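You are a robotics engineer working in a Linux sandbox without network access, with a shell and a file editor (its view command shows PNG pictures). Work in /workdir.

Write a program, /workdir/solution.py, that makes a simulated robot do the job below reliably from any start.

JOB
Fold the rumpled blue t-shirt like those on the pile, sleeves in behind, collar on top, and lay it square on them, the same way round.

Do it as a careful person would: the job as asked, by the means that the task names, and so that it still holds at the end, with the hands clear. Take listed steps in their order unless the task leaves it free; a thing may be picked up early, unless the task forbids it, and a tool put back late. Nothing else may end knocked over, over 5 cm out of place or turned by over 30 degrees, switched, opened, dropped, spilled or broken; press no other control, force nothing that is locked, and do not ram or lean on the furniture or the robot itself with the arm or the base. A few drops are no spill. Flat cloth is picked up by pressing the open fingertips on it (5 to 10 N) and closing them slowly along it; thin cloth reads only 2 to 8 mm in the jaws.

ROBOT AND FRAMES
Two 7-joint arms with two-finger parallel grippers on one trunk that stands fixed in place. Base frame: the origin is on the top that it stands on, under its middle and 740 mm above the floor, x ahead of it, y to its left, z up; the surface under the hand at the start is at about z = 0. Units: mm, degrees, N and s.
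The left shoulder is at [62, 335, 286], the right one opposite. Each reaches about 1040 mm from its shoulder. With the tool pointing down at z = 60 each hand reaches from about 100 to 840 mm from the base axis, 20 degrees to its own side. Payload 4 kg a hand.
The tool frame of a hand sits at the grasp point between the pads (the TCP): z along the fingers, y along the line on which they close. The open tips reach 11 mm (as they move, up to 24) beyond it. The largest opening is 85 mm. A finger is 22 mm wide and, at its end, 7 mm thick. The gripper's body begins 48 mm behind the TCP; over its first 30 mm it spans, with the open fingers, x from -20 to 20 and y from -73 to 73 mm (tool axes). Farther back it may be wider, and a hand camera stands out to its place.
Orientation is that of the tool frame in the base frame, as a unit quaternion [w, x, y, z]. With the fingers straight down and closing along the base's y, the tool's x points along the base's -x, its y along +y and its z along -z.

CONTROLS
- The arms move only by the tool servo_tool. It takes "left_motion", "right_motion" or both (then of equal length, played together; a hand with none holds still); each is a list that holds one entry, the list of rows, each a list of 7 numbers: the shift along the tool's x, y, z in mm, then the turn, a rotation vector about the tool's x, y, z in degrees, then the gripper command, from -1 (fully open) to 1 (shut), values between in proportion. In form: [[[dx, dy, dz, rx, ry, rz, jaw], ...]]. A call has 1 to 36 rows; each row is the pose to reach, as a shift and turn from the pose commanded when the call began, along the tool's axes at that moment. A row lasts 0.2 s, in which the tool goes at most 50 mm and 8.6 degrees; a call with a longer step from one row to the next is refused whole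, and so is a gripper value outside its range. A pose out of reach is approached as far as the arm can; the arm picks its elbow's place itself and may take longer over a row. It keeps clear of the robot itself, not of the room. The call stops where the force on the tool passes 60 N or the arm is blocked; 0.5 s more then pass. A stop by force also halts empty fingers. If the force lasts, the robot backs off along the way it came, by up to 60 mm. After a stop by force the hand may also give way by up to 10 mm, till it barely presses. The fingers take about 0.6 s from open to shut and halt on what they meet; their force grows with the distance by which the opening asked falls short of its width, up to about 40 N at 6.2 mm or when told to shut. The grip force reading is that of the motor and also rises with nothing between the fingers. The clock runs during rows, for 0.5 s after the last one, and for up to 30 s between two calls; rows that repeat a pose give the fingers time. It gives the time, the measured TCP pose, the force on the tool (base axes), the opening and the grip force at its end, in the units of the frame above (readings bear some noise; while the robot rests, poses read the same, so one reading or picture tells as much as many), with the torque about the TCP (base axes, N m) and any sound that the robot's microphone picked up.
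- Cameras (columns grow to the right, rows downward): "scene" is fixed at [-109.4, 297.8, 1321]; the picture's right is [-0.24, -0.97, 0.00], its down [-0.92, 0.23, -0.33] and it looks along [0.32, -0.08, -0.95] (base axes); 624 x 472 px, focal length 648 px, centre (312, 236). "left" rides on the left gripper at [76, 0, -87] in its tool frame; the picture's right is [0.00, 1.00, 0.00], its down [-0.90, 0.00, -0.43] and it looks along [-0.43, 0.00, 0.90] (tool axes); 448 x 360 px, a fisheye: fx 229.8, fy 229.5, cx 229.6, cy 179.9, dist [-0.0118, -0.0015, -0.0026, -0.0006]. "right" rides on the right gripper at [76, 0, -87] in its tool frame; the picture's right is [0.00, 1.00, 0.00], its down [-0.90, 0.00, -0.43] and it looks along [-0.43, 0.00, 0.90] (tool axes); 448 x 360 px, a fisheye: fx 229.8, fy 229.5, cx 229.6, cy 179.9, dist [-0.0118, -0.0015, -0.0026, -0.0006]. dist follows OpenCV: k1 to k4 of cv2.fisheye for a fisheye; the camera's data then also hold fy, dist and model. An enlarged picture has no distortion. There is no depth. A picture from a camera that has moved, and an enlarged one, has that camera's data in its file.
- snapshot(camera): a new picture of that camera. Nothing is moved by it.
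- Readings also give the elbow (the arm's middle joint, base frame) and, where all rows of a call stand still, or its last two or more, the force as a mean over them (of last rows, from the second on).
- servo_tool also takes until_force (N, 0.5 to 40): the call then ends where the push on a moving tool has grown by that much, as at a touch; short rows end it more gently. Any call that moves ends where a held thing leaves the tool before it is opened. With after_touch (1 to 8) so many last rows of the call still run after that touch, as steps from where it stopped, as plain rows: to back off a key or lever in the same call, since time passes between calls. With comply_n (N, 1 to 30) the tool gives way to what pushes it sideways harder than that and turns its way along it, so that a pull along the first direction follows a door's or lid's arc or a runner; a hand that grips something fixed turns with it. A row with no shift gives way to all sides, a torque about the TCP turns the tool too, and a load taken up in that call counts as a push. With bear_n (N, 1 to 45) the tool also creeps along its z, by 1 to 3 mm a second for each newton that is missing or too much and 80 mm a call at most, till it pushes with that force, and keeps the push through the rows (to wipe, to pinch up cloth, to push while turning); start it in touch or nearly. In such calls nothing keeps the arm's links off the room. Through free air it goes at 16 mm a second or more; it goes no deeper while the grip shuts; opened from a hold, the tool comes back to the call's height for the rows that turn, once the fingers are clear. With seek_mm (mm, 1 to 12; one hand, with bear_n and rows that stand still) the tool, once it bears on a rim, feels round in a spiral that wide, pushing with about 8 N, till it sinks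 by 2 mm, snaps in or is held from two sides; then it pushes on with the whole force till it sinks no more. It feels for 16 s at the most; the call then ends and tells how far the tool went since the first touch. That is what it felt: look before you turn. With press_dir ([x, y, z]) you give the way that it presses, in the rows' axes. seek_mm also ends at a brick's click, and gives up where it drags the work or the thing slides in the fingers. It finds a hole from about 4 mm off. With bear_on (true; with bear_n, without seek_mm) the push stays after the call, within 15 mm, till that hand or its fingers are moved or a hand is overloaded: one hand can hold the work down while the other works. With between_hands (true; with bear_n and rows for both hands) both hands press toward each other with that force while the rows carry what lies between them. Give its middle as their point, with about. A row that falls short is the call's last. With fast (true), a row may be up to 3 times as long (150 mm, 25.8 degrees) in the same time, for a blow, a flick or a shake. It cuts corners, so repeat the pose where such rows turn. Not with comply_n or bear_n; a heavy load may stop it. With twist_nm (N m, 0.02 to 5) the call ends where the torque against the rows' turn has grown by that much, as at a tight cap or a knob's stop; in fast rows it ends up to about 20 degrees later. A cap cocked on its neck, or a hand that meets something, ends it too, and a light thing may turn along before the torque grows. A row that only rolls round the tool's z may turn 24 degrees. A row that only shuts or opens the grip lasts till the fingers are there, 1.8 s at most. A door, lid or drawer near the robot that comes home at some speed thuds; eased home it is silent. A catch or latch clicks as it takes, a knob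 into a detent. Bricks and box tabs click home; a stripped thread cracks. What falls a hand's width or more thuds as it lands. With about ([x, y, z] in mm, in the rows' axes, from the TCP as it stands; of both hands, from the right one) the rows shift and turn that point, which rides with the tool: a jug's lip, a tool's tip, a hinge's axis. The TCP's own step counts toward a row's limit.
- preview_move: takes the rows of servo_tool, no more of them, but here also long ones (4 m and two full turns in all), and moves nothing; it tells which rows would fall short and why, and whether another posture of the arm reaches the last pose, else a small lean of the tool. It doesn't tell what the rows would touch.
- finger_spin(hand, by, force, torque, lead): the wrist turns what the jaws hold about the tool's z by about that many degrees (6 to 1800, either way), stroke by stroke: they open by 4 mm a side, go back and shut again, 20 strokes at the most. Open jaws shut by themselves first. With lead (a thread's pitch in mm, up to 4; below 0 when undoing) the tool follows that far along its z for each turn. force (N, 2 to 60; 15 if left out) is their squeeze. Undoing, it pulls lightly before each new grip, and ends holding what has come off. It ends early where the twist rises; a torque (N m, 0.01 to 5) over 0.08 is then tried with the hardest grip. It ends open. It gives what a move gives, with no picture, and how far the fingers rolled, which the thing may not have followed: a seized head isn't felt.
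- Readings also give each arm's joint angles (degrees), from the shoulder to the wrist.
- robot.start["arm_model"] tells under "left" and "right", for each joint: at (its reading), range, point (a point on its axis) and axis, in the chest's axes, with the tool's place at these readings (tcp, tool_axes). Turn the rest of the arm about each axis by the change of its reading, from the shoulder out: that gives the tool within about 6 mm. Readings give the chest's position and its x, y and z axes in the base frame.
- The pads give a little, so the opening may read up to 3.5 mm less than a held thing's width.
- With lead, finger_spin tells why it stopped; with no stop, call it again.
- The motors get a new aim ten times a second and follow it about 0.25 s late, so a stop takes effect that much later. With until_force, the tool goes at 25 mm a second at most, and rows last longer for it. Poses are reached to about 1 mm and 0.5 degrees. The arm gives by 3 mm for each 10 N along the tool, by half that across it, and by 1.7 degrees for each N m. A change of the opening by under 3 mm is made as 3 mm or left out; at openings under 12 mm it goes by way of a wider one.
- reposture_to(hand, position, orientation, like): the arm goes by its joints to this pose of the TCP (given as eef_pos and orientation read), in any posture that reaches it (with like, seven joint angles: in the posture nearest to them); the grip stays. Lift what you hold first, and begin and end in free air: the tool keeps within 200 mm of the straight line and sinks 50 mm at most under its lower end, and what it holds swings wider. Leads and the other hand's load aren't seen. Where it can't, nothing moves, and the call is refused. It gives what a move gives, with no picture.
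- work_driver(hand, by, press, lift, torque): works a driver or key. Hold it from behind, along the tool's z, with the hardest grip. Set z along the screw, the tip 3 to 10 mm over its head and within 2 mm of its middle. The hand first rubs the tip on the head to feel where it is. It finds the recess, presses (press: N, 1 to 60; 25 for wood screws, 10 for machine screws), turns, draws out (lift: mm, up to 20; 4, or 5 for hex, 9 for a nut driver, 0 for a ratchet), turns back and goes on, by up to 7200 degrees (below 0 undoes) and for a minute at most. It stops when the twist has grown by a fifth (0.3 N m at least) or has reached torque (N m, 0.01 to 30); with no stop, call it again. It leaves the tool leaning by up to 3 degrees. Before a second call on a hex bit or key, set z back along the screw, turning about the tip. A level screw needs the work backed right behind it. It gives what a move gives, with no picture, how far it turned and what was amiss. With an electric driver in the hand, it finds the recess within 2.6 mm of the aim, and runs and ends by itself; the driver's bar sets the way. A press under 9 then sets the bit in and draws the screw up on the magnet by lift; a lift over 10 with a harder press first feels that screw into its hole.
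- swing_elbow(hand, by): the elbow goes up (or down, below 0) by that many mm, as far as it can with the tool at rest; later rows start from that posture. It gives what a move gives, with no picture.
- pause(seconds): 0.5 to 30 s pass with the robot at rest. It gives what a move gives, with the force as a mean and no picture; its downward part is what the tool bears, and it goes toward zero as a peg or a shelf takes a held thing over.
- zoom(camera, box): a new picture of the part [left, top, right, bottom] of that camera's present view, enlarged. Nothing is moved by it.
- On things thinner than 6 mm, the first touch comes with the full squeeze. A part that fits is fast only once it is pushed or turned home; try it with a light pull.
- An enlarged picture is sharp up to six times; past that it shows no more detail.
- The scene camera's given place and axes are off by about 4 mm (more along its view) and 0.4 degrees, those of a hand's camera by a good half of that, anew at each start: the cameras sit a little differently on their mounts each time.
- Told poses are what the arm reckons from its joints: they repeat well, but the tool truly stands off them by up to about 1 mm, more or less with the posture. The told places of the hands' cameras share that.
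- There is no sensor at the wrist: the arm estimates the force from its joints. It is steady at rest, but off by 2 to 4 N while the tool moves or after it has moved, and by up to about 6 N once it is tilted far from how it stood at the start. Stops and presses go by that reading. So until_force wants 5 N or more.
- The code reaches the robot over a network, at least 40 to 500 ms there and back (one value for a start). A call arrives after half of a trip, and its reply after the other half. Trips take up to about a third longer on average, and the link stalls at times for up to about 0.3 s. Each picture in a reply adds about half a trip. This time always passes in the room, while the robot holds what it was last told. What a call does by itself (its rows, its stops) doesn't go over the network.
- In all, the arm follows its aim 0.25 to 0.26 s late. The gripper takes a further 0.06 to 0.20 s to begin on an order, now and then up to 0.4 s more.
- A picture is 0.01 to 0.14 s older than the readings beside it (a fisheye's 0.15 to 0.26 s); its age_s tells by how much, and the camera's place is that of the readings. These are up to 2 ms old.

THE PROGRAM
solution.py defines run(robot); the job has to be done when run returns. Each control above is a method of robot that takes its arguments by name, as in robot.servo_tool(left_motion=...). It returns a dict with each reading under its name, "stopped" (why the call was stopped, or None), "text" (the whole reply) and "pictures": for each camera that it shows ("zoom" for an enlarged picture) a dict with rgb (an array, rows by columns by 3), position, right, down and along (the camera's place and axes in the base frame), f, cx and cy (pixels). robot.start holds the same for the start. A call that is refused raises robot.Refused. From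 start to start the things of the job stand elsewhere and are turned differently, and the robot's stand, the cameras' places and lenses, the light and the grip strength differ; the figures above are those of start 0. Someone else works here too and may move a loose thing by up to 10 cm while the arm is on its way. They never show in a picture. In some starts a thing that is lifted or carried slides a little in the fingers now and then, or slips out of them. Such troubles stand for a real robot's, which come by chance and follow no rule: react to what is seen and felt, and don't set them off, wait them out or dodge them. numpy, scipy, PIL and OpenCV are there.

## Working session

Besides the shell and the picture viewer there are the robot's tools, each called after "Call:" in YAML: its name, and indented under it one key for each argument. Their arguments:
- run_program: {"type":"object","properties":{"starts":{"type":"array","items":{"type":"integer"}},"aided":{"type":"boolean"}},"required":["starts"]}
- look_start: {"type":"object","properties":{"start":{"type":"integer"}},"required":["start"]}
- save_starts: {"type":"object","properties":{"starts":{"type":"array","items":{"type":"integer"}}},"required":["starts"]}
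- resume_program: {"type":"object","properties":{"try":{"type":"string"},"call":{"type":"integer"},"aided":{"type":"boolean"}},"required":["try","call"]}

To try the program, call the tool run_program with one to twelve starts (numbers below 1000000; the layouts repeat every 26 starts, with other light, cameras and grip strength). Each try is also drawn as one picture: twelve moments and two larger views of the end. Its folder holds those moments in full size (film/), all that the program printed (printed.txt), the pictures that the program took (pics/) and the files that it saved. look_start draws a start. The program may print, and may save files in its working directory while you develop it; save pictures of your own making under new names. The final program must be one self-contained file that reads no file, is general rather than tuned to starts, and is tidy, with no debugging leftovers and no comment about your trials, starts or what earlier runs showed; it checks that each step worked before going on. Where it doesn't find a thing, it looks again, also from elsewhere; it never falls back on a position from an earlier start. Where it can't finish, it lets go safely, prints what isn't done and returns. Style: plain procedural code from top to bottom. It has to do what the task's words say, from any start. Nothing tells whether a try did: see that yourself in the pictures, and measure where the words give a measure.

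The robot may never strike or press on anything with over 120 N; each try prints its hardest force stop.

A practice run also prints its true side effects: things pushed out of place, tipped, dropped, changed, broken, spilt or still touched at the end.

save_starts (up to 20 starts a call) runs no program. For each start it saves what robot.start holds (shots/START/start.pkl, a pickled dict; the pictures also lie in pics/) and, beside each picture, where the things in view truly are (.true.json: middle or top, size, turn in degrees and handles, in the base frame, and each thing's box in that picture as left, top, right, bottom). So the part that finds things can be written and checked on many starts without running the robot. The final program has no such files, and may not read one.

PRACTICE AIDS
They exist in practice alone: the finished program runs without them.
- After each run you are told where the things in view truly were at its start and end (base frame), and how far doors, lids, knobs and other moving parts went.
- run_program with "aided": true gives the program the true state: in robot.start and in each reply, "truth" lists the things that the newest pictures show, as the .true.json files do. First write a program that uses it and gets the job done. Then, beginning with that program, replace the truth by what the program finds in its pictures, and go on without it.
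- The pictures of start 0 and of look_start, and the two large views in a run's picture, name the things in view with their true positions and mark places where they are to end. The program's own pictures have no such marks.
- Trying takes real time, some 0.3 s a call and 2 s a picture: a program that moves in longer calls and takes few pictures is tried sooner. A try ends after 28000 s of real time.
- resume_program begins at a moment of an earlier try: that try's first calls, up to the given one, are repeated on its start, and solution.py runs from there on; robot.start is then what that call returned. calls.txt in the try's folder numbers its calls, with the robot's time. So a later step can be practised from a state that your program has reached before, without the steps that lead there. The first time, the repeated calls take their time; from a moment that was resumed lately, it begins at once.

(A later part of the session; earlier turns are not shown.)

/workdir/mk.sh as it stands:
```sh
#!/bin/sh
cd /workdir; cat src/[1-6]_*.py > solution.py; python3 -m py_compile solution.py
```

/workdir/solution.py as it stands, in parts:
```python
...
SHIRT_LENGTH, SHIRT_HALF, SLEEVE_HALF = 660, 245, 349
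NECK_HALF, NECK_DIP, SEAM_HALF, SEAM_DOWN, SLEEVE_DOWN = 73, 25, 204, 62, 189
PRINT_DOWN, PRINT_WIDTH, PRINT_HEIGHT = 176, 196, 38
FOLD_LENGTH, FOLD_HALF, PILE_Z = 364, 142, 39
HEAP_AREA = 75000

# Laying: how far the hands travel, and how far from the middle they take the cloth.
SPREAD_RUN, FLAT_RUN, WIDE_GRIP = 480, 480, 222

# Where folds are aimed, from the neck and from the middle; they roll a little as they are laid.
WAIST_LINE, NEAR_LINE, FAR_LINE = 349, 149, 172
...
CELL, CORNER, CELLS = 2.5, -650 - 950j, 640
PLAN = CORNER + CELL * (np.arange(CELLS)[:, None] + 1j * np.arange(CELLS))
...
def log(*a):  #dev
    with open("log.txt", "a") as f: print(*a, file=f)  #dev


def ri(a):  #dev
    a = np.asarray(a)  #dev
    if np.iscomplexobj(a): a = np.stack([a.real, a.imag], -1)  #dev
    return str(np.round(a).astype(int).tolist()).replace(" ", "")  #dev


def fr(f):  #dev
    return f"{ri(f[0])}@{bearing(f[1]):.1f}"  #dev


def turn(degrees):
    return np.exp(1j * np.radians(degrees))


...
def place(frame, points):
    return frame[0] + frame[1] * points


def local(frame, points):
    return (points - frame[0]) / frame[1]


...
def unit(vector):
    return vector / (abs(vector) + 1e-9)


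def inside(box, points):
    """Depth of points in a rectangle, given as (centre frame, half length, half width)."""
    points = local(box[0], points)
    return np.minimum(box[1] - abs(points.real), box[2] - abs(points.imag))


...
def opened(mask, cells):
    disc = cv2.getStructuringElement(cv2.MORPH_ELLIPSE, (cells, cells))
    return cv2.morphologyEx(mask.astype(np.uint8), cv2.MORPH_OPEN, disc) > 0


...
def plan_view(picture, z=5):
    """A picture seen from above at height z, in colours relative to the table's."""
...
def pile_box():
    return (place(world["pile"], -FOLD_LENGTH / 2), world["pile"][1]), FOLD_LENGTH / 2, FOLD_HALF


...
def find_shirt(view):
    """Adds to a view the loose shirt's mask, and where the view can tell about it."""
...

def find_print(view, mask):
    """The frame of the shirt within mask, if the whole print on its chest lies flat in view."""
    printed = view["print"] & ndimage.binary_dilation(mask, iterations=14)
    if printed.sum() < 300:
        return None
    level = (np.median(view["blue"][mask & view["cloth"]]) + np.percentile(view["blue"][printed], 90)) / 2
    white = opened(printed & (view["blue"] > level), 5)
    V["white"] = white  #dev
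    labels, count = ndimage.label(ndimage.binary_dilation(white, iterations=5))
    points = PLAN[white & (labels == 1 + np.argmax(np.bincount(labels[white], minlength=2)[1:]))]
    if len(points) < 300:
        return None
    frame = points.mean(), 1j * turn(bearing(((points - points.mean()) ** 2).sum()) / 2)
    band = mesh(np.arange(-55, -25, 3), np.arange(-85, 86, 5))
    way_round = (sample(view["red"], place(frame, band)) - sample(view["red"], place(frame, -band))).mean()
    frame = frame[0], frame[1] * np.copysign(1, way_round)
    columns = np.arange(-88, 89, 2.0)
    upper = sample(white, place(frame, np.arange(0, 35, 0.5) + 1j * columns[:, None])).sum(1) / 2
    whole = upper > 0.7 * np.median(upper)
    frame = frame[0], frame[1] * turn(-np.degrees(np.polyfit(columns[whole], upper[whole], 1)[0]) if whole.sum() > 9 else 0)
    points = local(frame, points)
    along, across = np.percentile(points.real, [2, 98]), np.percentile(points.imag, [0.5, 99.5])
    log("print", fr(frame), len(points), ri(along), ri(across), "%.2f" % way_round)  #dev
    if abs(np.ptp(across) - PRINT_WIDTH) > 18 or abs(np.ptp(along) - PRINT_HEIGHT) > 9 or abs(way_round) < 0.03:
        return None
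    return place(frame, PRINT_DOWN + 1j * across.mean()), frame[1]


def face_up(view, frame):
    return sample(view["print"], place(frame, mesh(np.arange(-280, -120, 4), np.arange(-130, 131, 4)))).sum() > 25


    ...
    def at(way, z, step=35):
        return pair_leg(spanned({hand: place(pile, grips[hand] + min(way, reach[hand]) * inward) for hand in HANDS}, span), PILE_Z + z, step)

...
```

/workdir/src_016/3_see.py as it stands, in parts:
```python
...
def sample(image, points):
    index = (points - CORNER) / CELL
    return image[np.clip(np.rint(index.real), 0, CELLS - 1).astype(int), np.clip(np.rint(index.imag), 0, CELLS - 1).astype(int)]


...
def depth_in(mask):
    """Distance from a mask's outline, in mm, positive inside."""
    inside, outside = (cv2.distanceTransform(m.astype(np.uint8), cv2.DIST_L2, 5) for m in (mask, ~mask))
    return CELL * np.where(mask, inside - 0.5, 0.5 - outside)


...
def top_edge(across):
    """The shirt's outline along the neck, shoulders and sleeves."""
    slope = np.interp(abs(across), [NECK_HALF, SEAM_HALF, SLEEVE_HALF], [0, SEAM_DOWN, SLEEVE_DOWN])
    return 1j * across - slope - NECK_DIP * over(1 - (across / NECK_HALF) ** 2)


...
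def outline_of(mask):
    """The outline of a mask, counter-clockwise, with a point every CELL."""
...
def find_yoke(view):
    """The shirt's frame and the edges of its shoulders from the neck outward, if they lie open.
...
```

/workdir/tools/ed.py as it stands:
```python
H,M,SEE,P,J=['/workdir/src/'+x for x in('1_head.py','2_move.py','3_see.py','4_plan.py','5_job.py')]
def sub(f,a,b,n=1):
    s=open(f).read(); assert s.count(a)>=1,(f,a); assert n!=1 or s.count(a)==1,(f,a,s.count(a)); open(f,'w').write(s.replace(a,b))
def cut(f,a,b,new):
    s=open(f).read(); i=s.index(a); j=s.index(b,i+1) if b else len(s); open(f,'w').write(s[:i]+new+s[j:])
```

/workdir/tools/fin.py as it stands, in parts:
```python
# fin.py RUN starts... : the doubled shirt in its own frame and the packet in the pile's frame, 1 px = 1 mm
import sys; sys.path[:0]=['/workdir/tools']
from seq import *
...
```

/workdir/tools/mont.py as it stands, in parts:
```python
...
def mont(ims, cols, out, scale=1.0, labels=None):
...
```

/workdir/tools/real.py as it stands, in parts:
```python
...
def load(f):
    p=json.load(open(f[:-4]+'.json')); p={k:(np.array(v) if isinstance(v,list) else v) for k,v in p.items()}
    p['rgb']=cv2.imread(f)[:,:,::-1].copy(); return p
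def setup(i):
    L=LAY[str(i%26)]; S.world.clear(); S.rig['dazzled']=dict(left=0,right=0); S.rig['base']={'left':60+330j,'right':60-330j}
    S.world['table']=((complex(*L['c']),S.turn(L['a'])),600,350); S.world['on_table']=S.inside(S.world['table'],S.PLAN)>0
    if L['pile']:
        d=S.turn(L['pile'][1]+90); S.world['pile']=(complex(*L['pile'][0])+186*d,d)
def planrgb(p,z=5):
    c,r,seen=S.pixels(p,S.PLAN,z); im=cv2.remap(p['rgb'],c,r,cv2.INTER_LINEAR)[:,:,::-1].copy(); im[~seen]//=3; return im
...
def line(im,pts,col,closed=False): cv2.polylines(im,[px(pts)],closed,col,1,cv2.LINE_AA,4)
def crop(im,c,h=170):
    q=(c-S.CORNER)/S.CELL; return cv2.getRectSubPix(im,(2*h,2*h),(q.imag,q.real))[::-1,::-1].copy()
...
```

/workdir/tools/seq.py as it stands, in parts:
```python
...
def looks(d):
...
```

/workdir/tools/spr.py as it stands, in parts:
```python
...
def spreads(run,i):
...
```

View /workdir/view/a.png

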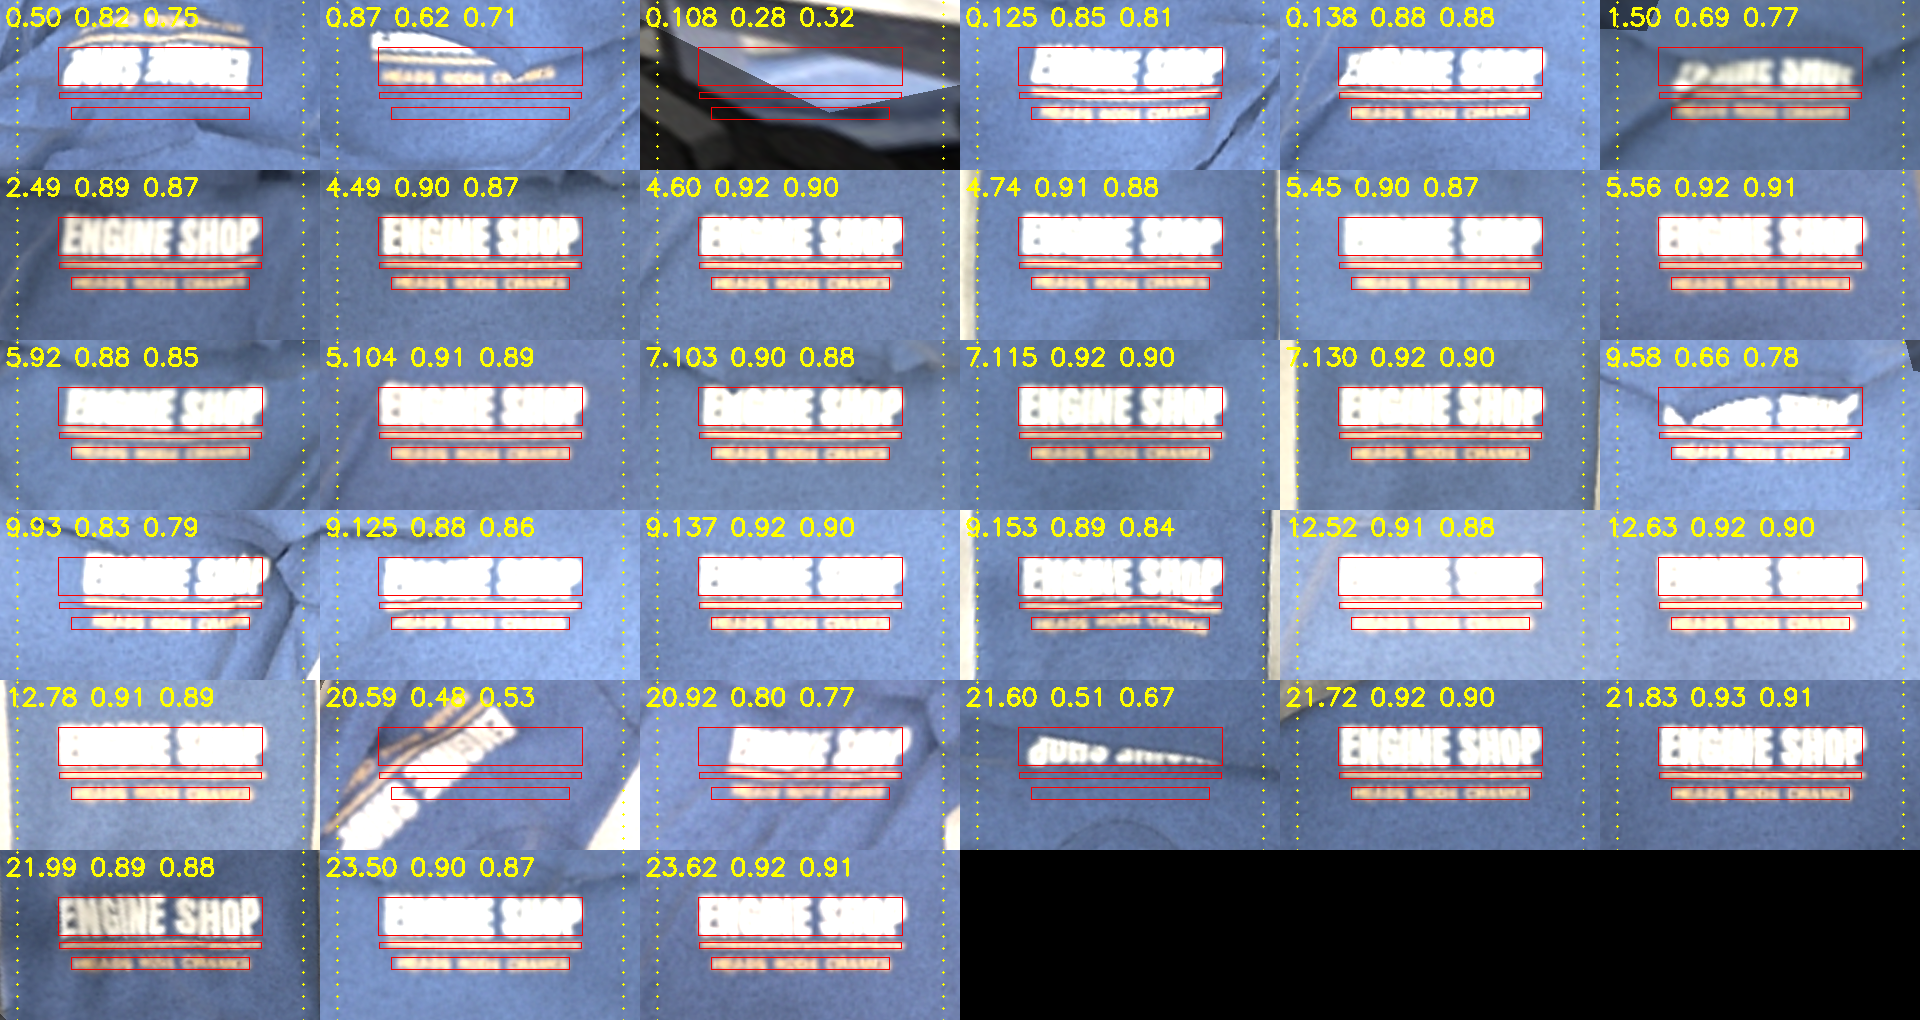

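```bash
cd /workdir; cat > /tmp/e1.py <<'EOF'
import sys; sys.path[:0]=['/workdir/tools']
from ed import *
sub(H,"PRINT_DOWN, PRINT_WIDTH, PRINT_HEIGHT = 176, 196, 38\n","")
sub(H,"HEAP_AREA = 75000\n","""HEAP_AREA = 75000

# The bands of the print: from and to below the neck, half width, and how much redder and bluer than the cloth.
PRINT_BANDS = (157, 195, 102, 1, 0.6), (202, 208, 101, 0.8, 0), (217, 229, 89, 0.8, 0)
PRINT_DOWN = 185
""")
cut(SEE,"def find_print(view, mask):","def face_up(",'''def print_pattern(down, across):
    def soft(depth):
        return np.clip(depth / 5 + 0.5, 0, 1)

    return sum(np.einsum("i,j,k", soft(np.minimum(down - top, bottom - down)), soft(half - abs(across)), colour)
               for top, bottom, half, *colour in PRINT_BANDS).astype(np.float32)


def find_print(view, mask):
    """The frame of the shirt within mask, if the print on its chest lies flat in view. A flap may hide its upper part."""
    around = ndimage.binary_dilation(mask, iterations=14) & view["cloth"]
    printed = PLAN[opened(view["print"] & around, 2)]
    if len(printed) < 120:
        return None
    ink = np.dstack([np.where(around, view[colour], np.median(view[colour][around])) for colour in ("red", "blue")])
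    for top, least in ((140, 0.78), (182, 0.73)):
        centre, way = complex(np.median(printed.real), np.median(printed.imag)), 1
        for step, reach, angles in ((3, 48, np.arange(0, 360, 3.0)), (1, 5, np.arange(-2.5, 2.6, 0.5))):
            pattern = print_pattern(np.arange(top, 246, step), np.arange(-120, 121, step))
            grid = (PRINT_DOWN - np.arange(top - reach, 246 + reach, step))[:, None] + 1j * np.arange(-120 - reach, 121 + reach, step)
            cells = [(place((centre, way * turn(angle)), grid) - CORNER) / CELL for angle in angles]
            scores = np.array([cv2.matchTemplate(cv2.remap(ink, np.float32(at.imag), np.float32(at.real), cv2.INTER_LINEAR),
                                                 pattern, cv2.TM_CCOEFF_NORMED) for at in cells])
            k, i, j = np.unravel_index(np.argmax(scores), scores.shape)
            way = way * turn(angles[k])
            centre += way * complex(reach - step * i, step * j - reach)
        log("print", fr((centre + PRINT_DOWN * way, way)), top, "%.2f" % scores.max())  #dev
        if scores.max() > least:
            return centre + PRINT_DOWN * way, way
    return None


''')
EOF
python3 /tmp/e1.py; ./mk.sh
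cat > /tmp/t2.py <<'EOF'
import sys; sys.path[:0]=['/workdir/tools']
from fin import *
from solution import *
import solution as S, time
for run,sts in(('016',[0,1,2,4,5,6,7,9,12,20,21,23]),):
  for i in sts:
    d=f'/workdir/runs/{run}_start{i}'
    for f,w,n in looks(d)[1:]:
        if not f: continue
        setup(i); p=load(f); z=54 if w=='final' else 5
        v=S.find_shirt(S.plan_view(p,z)); m=v['shirt'] if w!='final' else inside(pile_box(),PLAN)>-40
        if not m.any(): continue
        OUT.clear(); t=time.time(); a=S.find_print(v,m)
        if OUT: print(i,n,w,OUT,a is not None,'%.2f'%(time.time()-t))
EOF
OMP_NUM_THREADS=1 python3 /tmp/t2.py
```

```text
0 50 corner ['print [61,317]@162.0 140 0.81'] True 0.18
0 87 corner ['print [91,314]@155.0 140 0.54', 'print [43,276]@170.0 182 0.56'] False 0.31
0 108 lay ['print [-16,135]@-178.5 140 0.23', 'print [-28,219]@166.0 182 0.29'] False 0.34
0 125 length ['print [41,303]@170.0 140 0.84'] True 0.17
0 138 Traceback ['print [217,225]@140.0 140 0.87'] True 0.19
1 50 corner ['print [178,-354]@-128.5 140 0.64', 'print [164,-362]@-129.0 182 0.76'] True 0.33
2 49 corner ['print [44,-313]@170.5 140 0.88'] True 0.17
4 49 length ['print [43,-349]@173.0 140 0.90'] True 0.18
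4 60 side ['print [307,-1]@114.5 140 0.92'] True 0.18
4 74 final ['print [194,141]@-174.5 140 0.91'] True 0.17
5 45 length ['print [72,-350]@-151.5 140 0.90'] True 0.18
5 56 corner ['print [139,264]@169.0 140 0.92'] True 0.17
5 92 length ['print [50,-308]@-152.5 140 0.88'] True 0.17
5 104 Traceback ['print [81,9]@173.0 140 0.91'] True 0.17
7 103 length ['print [175,-359]@-118.0 140 0.90'] True 0.18
7 115 side ['print [195,69]@139.0 140 0.90'] True 0.17
7 130 final ['print [648,-300]@36.5 140 0.92'] True 0.18
9 58 corner ['print [82,361]@148.5 140 0.62', 'print [74,373]@146.0 182 0.78'] True 0.32
9 93 corner ['print [30,359]@149.5 140 0.82'] True 0.18
9 125 length ['print [98,379]@138.0 140 0.89'] True 0.17
9 137 side ['print [225,270]@138.0 140 0.92'] True 0.17
9 153 final ['print [-149,-341]@-44.5 140 0.89'] True 0.17
12 52 length ['print [259,-323]@-114.5 140 0.92'] True 0.18
12 63 side ['print [185,76]@140.0 140 0.92'] True 0.18
12 78 final ['print [645,-256]@40.0 140 0.92'] True 0.19
20 59 corner ['print [580,-203]@0.5 140 0.46', 'print [262,-134]@153.5 182 0.50'] False 0.34
20 92 Traceback ['print [140,66]@147.0 140 0.80'] True 0.19
21 60 lay ['print [479,-442]@-27.0 140 0.47', 'print [481,-444]@-25.0 182 0.60'] False 0.33
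21 72 length ['print [710,-117]@19.0 140 0.92'] True 0.18
21 83 side ['print [523,-197]@4.5 140 0.92'] True 0.18
21 99 final ['print [-348,46]@-140.5 140 0.87'] True 0.19
23 50 length ['print [58,-356]@-151.5 140 0.89'] True 0.19
23 62 corner ['print [144,254]@170.5 140 0.92'] True 0.18
```

```bash
cd /workdir; sed -i 's/((140, 0.78), (182, 0.73))/((140, 0.78), (182, 0.7))/' src/3_see.py; ./mk.sh
cat > /tmp/t3.py <<'EOF'
import sys; sys.path[:0]=['/workdir/tools']
from spr import *
from solution import *
import solution as S, time
def fit_outline(view, corners):
    outline=outline_of(view["shirt"])
    run=np.cumsum(abs(np.diff(corners,prepend=corners[0])))
    shape=np.interp(np.arange(0,run[-1],CELL),run,corners)
    runs=outline[(np.arange(len(outline))[:,None]+np.arange(len(shape)))%len(outline)]
    ways=unit(runs@(shape-shape.mean()).conj()); origins=runs.mean(1)-ways*shape.mean()
    miss=abs(runs-origins[:,None]-ways[:,None]*shape).mean(1)+12*(~sample(depth_in(view["known"])>4,runs)).mean(1)
    i=np.argmin(miss); return (origins[i],ways[i]),miss[i],shape
SLEEVE=np.array([-75+219j,-189+349j,-289+292j,-284+270j])
HEM=np.array([-500+245j,-660+245j,-660+85j])
ims=[];lab=[]
for i in [0,1,2,4,5,6,7,9,12,20,21,23]:
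    d=f'/workdir/runs/016_start{i}'; sp={int(s['n']):s for s in spreads('016',i)}
    for f,w,n in looks(d)[1:]:
        if not f or w in('final','side') or n==108: continue
        setup(i); p=load(f); v=S.find_shirt(S.plan_view(p))
        if not v['shirt'].any(): continue
        im=planrgb(p); outline(im,v['shirt'],(0,255,0)); OUT.clear(); y,e=S.find_yoke(v); txt=f'{i}.{n}'
        res=[fit_outline(v,c) for c in (SLEEVE,SLEEVE[::-1].conj(),HEM)]
        for (fr_,m,sh),col in zip(res,((0,0,255),(255,0,255),(0,255,255))):
            if m<5: line(im,place(fr_,sh),col)
        txt+=' %.1f %.1f h%.1f'%tuple(r[1] for r in res)
        if y and n in sp:
            pattern = top_edge(np.arange(NECK_HALF, SLEEVE_HALF, 1.0))
            pattern = np.interp(CELL * np.arange(e.shape[1]), np.cumsum(abs(np.diff(pattern, prepend=pattern[0]))), pattern)
            bend=np.maximum.accumulate(abs(pattern - pattern[0]) - abs(e - e[:, :1]), axis=1)
            cloth=v['shirt']|~v['known']; o=[]
            for k,s in enumerate((-1,1)):
                straight=pattern.imag[np.argmax(np.r_[bend[k]>5,1])-1]
                col=sample(cloth,place(y,-np.arange(110,400)+200j*s)); o.append((int(straight),110+int(np.argmin(np.r_[col,0])),ri(local(y,e[k,72]))))
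            print(txt,OUT[-1].split('@')[1][6:62],o)
        ims.append(crop(im,PLAN[v['shirt']].mean(),175)); lab.append(txt)
mont(ims[:30],6,'/workdir/view/a.png',0.92,lab[:30]); mont(ims[30:],6,'/workdir/view/b.png',0.92,lab[30:])
EOF
OMP_NUM_THREADS=1 python3 /tmp/t3.py
```

```text
0.35 6.6 3.7 h3.1 iss 3.1 next 8.8 filled 1.00 dip 12 chord 134 [[-27,-136 [(299, 400, '[-60,-235]'), (211, 128, '[-79,206]')]
0.70 3.1 3.0 h3.8 iss 6.3 next 9.9 filled 1.00 dip 6 chord 116 [[-27,-128] [(299, 400, '[-63,-226]'), (213, 400, '[-76,199]')]
1.35 8.9 14.1 h14.3 iss 2.5 next 9.4 filled 1.00 dip 14 chord 123 [[-31,-129 [(299, 400, '[-79,-222]'), (234, 197, '[-88,213]')]
1.71 17.6 17.6 h22.7 iss 7.4 next 11.4 filled 0.96 dip 24 chord 98 [[-3,-123] [(299, 258, '[-1,-228]'), (163, 400, '[-65,47]')]
2.33 8.0 5.0 h1.9 iss 4.5 next 10.0 filled 1.00 dip 9 chord 130 [[-33,-128 [(299, 400, '[-76,-224]'), (176, 280, '[-89,201]')]
2.70 1.9 2.5 h4.8 miss 7.1 next 11.0 filled 0.95 dip 18 chord 107 [[32,-11 [(143, 110, '[55,-37]'), (299, 326, '[-98,204]')]
4.37 9.0 8.9 h8.8 iss 4.0 next 7.5 filled 1.00 dip 9 chord 140 [[-28,-139] [(207, 400, '[-88,-196]'), (296, 226, '[-80,227]')]
5.33 9.7 6.0 h4.1 iss 2.2 next 9.7 filled 1.00 dip 17 chord 142 [[-39,-133 [(299, 400, '[-86,-226]'), (299, 400, '[-70,234]')]
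5.79 4.3 2.6 h4.5 iss 6.0 next 7.0 filled 1.00 dip 6 chord 129 [[-36,-130] [(299, 400, '[-103,-208]'), (241, 321, '[-82,219]')]
7.35 8.4 10.2 h13.9 iss 5.9 next 9.6 filled 1.00 dip 17 chord 144 [[-35,-137 [(299, 400, '[-77,-233]'), (138, 400, '[-49,213]')]
7.91 12.5 19.0 h15.8 iss 1.5 next 8.1 filled 1.00 dip 17 chord 147 [[-25,-142 [(299, 400, '[-71,-236]'), (299, 359, '[-76,234]')]
9.40 6.0 4.1 h2.1 iss 2.7 next 9.1 filled 1.00 dip 16 chord 142 [[-38,-132 [(299, 400, '[-83,-227]'), (226, 209, '[-76,223]')]
9.78 5.9 3.8 h2.0 iss 2.1 next 8.3 filled 1.00 dip 18 chord 138 [[-34,-134 [(299, 400, '[-78,-229]'), (161, 162, '[-105,182]')]
9.113 5.8 3.1 h2.9 iss 2.0 next 6.8 filled 1.00 dip 20 chord 139 [[-26,-137 [(299, 400, '[-64,-235]'), (262, 251, '[-81,228]')]
12.37 12.1 15.5 h14.1 iss 1.4 next 9.5 filled 1.00 dip 18 chord 146 [[-35,-138 [(299, 400, '[-83,-232]'), (271, 246, '[-77,234]')]
20.80 16.2 16.9 h16.0 iss 1.9 next 8.5 filled 1.00 dip 17 chord 147 [[-31,-141 [(299, 400, '[-73,-237]'), (156, 216, '[-104,141]')]
21.60 4.1 7.2 h2.0 miss 1.9 next 10.2 filled 1.00 dip 16 chord 147 [[-31,-1 [(299, 214, '[-83,-231]'), (299, 400, '[-87,228]')]
```

View /workdir/view/a.png

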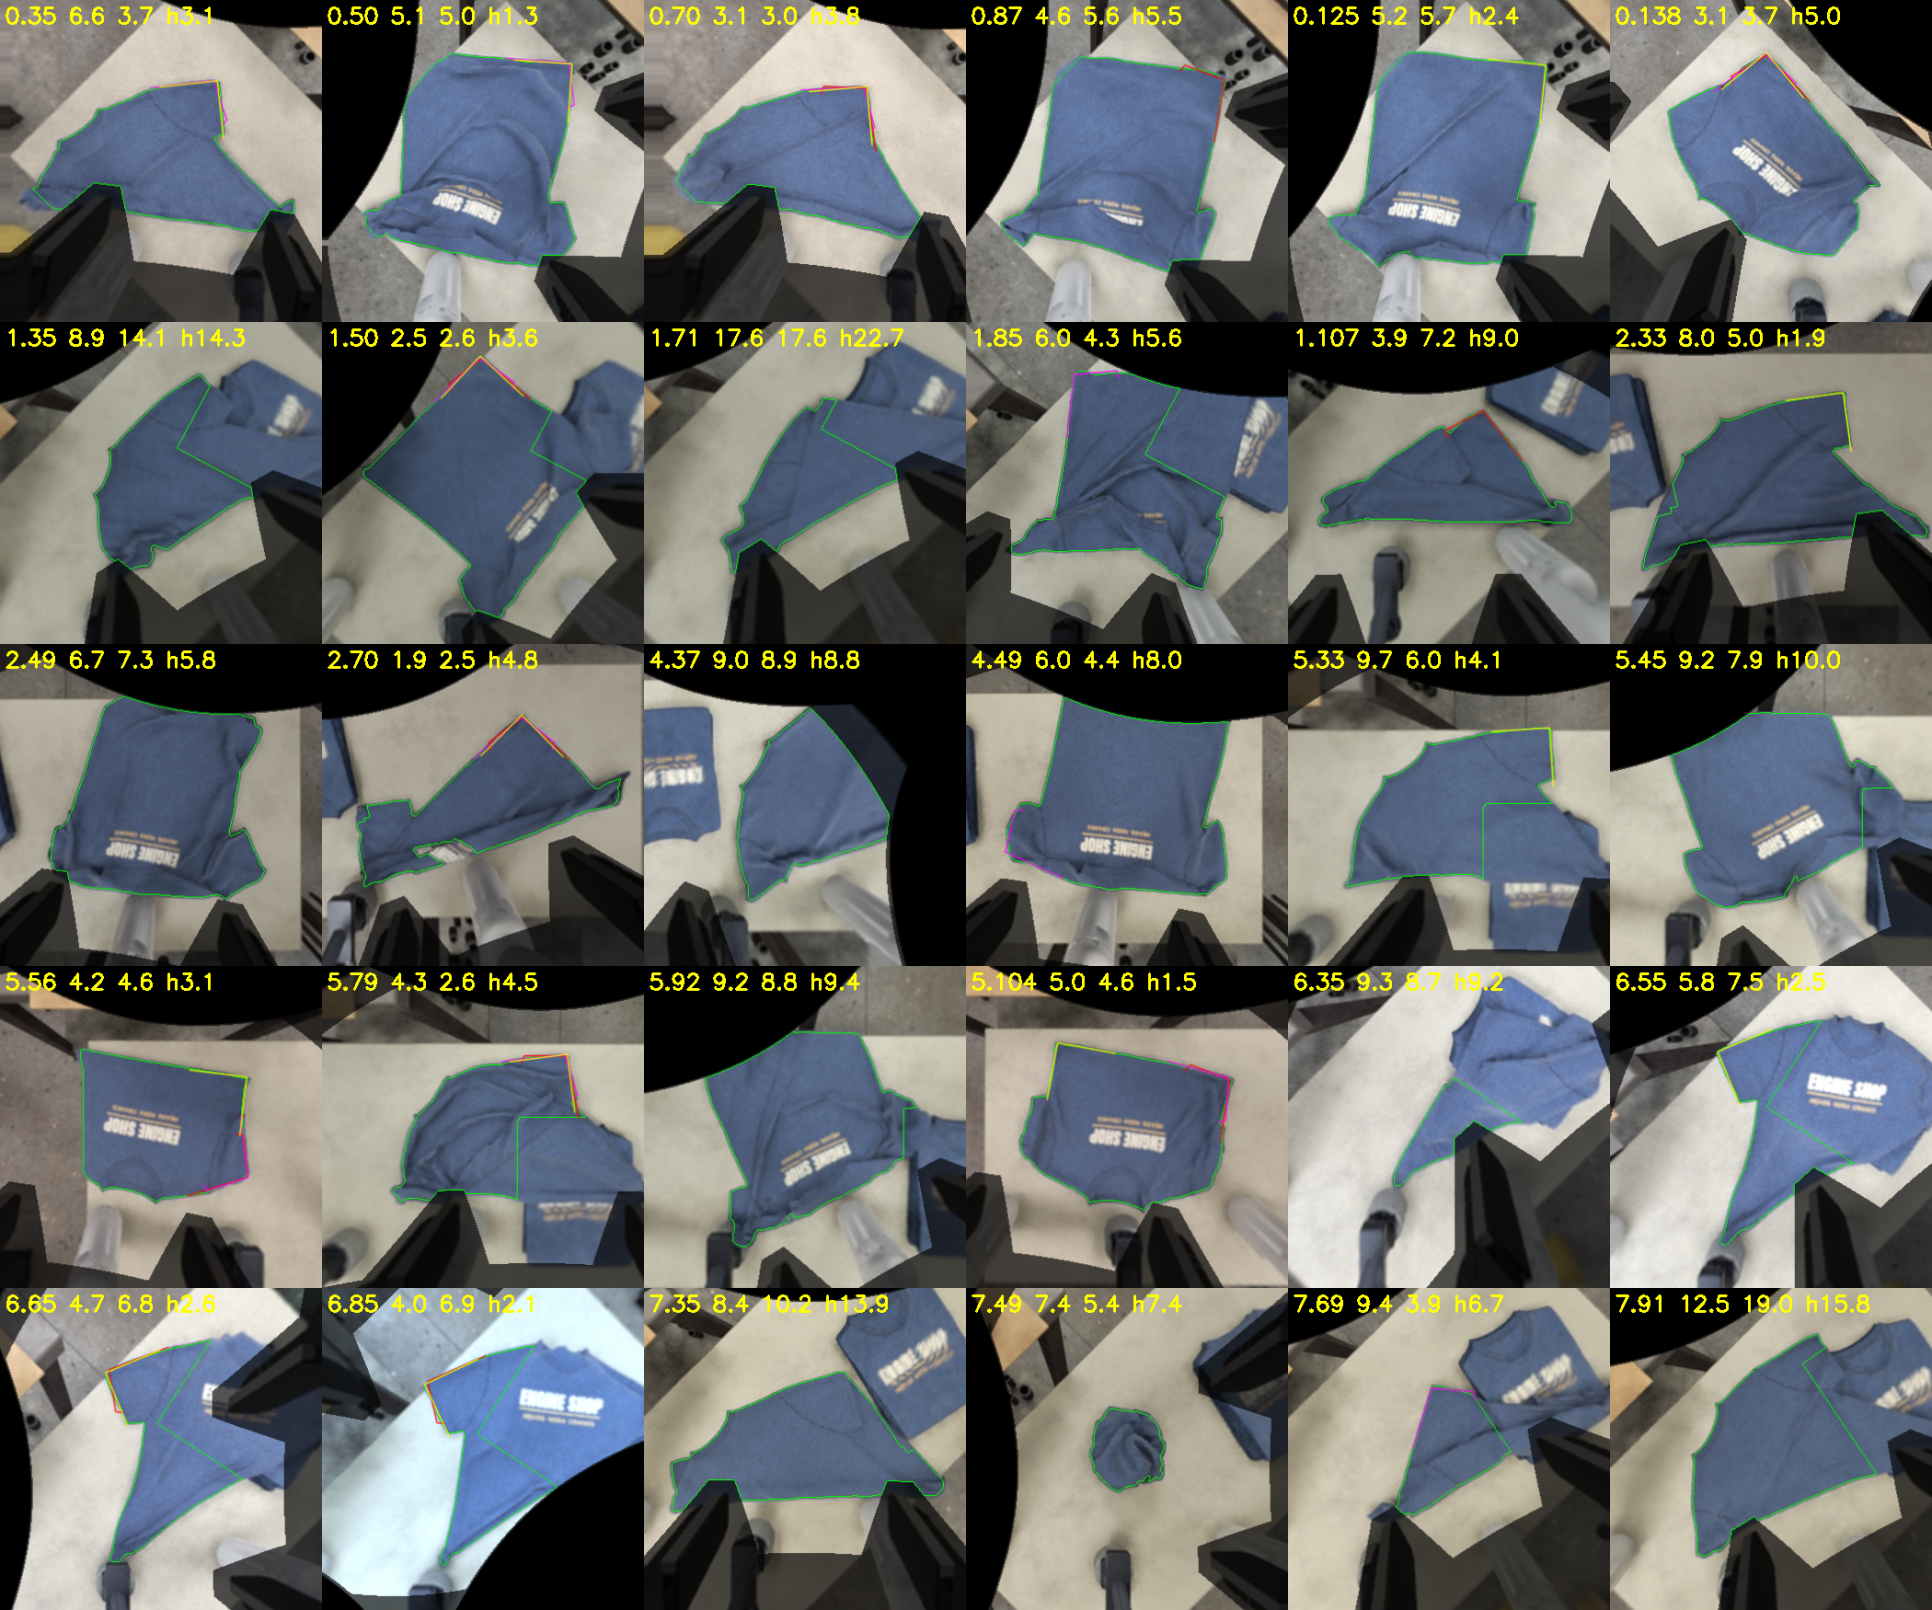

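View /workdir/view/b.png

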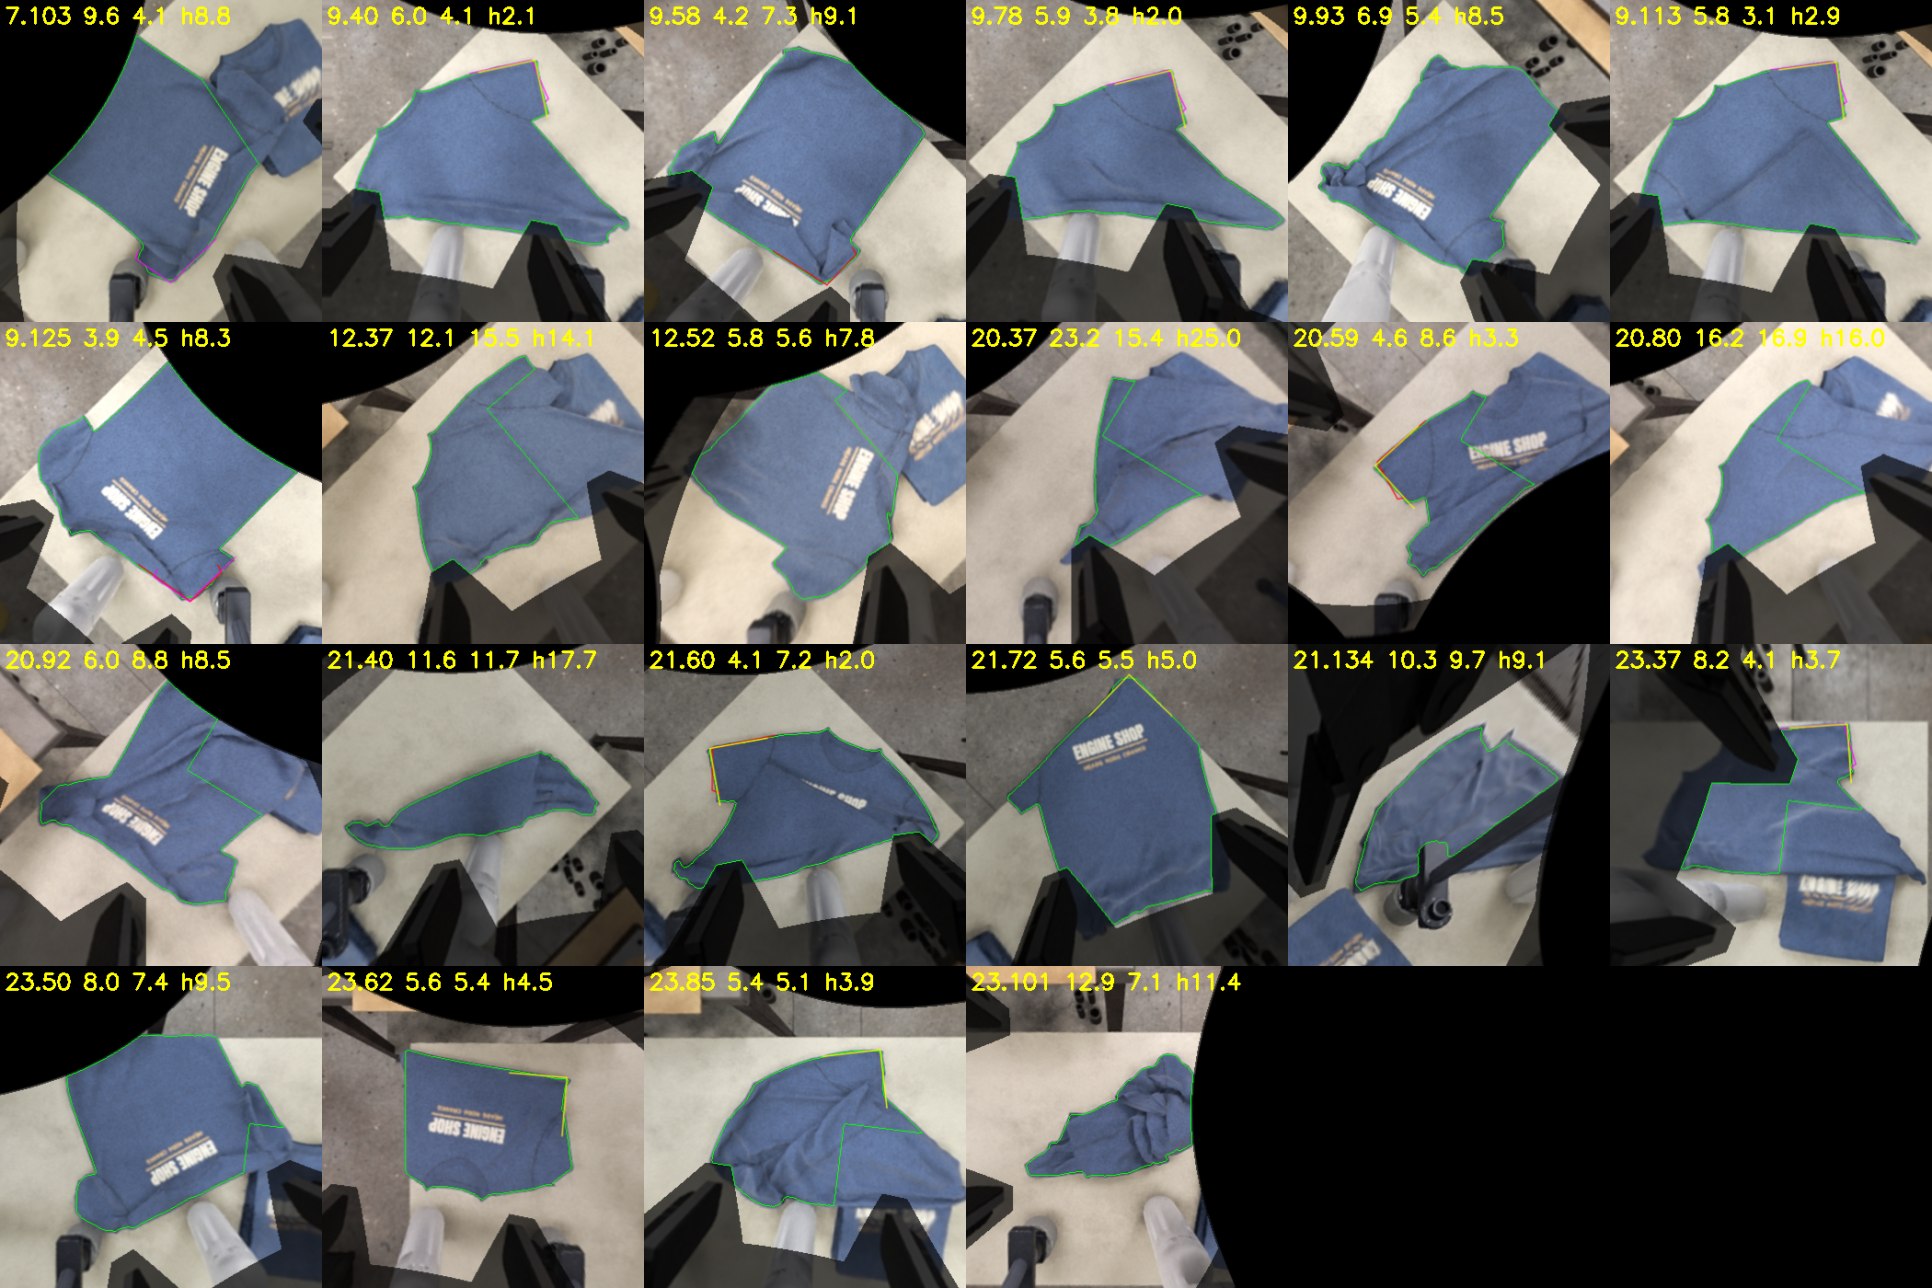

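```bash
cd /workdir; sed -i 's/^SLEEVE=.*/SLEEVE=np.array([-80+225j,-189+349j,-298+254j,-278+231j])/; s/^HEM=.*/HEM=np.array([-470+245j,-660+245j,-660+55j])/' /tmp/t3.py; sed -i 's/^        if y and n in sp:/        print(txt, "SPREAD" if n in sp else w)\n        if 0:/' /tmp/t3.py; OMP_NUM_THREADS=1 python3 /tmp/t3.py | awk '{m=$2<$3?$2:$3; h=substr($4,2); if (m<6 || h+0<6) print}'
```

```text
0.35 5.4 2.9 h5.5 SPREAD
0.50 3.9 3.7 h1.5 corner
0.70 5.9 6.5 h5.0 SPREAD
0.87 7.4 7.3 h4.9 corner
0.125 4.5 4.6 h2.9 length
1.50 5.0 5.1 h4.2 corner
2.33 5.3 1.4 h7.4 SPREAD
2.49 5.5 6.5 h9.8 corner
2.70 6.8 6.8 h5.1 SPREAD
5.33 7.1 3.6 h8.9 SPREAD
5.56 5.3 6.3 h4.4 corner
5.79 5.9 6.4 h5.6 SPREAD
5.104 4.7 4.4 h3.8 Traceback
6.55 2.8 4.6 h5.9 SPREAD
6.65 3.0 4.8 h5.5 corner
6.85 2.2 5.1 h5.7 SPREAD
9.40 4.7 2.2 h5.7 SPREAD
9.78 5.0 2.3 h4.4 SPREAD
9.113 5.3 3.0 h5.9 SPREAD
20.59 3.2 6.3 h7.7 SPREAD
21.60 1.5 5.4 h6.2 SPREAD
21.72 7.4 7.1 h4.5 length
23.37 6.3 3.1 h8.2 SPREAD
23.85 5.5 7.3 h6.2 SPREAD
```

```bash
cd /workdir; cat tools/pack.py; OMP_NUM_THREADS=1 python3 tools/fin.py 016 7 12 4 9 21; cp view/a.png view/b.png;  OMP_NUM_THREADS=1 python3 tools/pack.py 016 7 12 4 9 21; grep -h "side fold\|lengths\|final" runs/016_start{7,12,4,9,21}/log.txt
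```

```text
# pack.py RUN starts... : enlarged views of the packet
import sys; sys.path[:0]=['/workdir/tools']
from fin import *
ims=[];lab=[]
for i in sys.argv[2:]:
    d=f'/workdir/runs/{sys.argv[1]}_start{i}'
    for f in sorted(glob.glob(d+'/pics/*zoom*.png'))[-3:]:
        im=cv2.imread(f); s=min(620/im.shape[1],480/im.shape[0]); im=cv2.resize(im,None,fx=s,fy=s,interpolation=cv2.INTER_CUBIC); o=np.zeros((480,620,3),np.uint8); o[:im.shape[0],:im.shape[1]]=np.clip(im*1.3,0,255)[:480,:620]
        ims.append(o); lab.append(str(i))
mont(ims,3,'/workdir/view/a.png',1 if len(ims)<=12 else 0.8,lab)
lengths 353 skew 1.4 [246,238]
side fold [194,72]@139.1 1 left cost 5 [[157,-93],[347,-258]] to [646,-310]@33.9 [[497,-231],[288,-371]]
final ('[5,7]', np.float64(2.8))
lengths 351 skew 1.0 [245,246]
side fold [184,78]@139.6 1 left cost 3 [[149,-87],[338,-248]] to [646,-255]@38.7 [[490,-189],[296,-345]]
final ('[-3,-1]', np.float64(1.3))
lengths 362 skew 1.9 [246,236]
side fold [308,-1]@115.0 1 left cost 0 [[213,-149],[317,-372]] to [191,141]@-176.0 [[295,-1],[540,16]]
final ('[-1,-2]', np.float64(0.6))
lengths 357 skew 1.1 [246,234]
side fold [224,273]@138.9 1 left cost 55 [[190,105],[379,-60]] to [-133,-336]@-40.6 [[-100,-167],[-290,-5]]
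final ('[-9,-14]', np.float64(-3.9))
lengths 354 skew -0.9 [245,244]
side fold [523,-200]@3.3 1 left cost 52 [[434,-56],[183,-70]] to [-332,50]@-141.3 [[-177,-16],[20,141]]
final None
```

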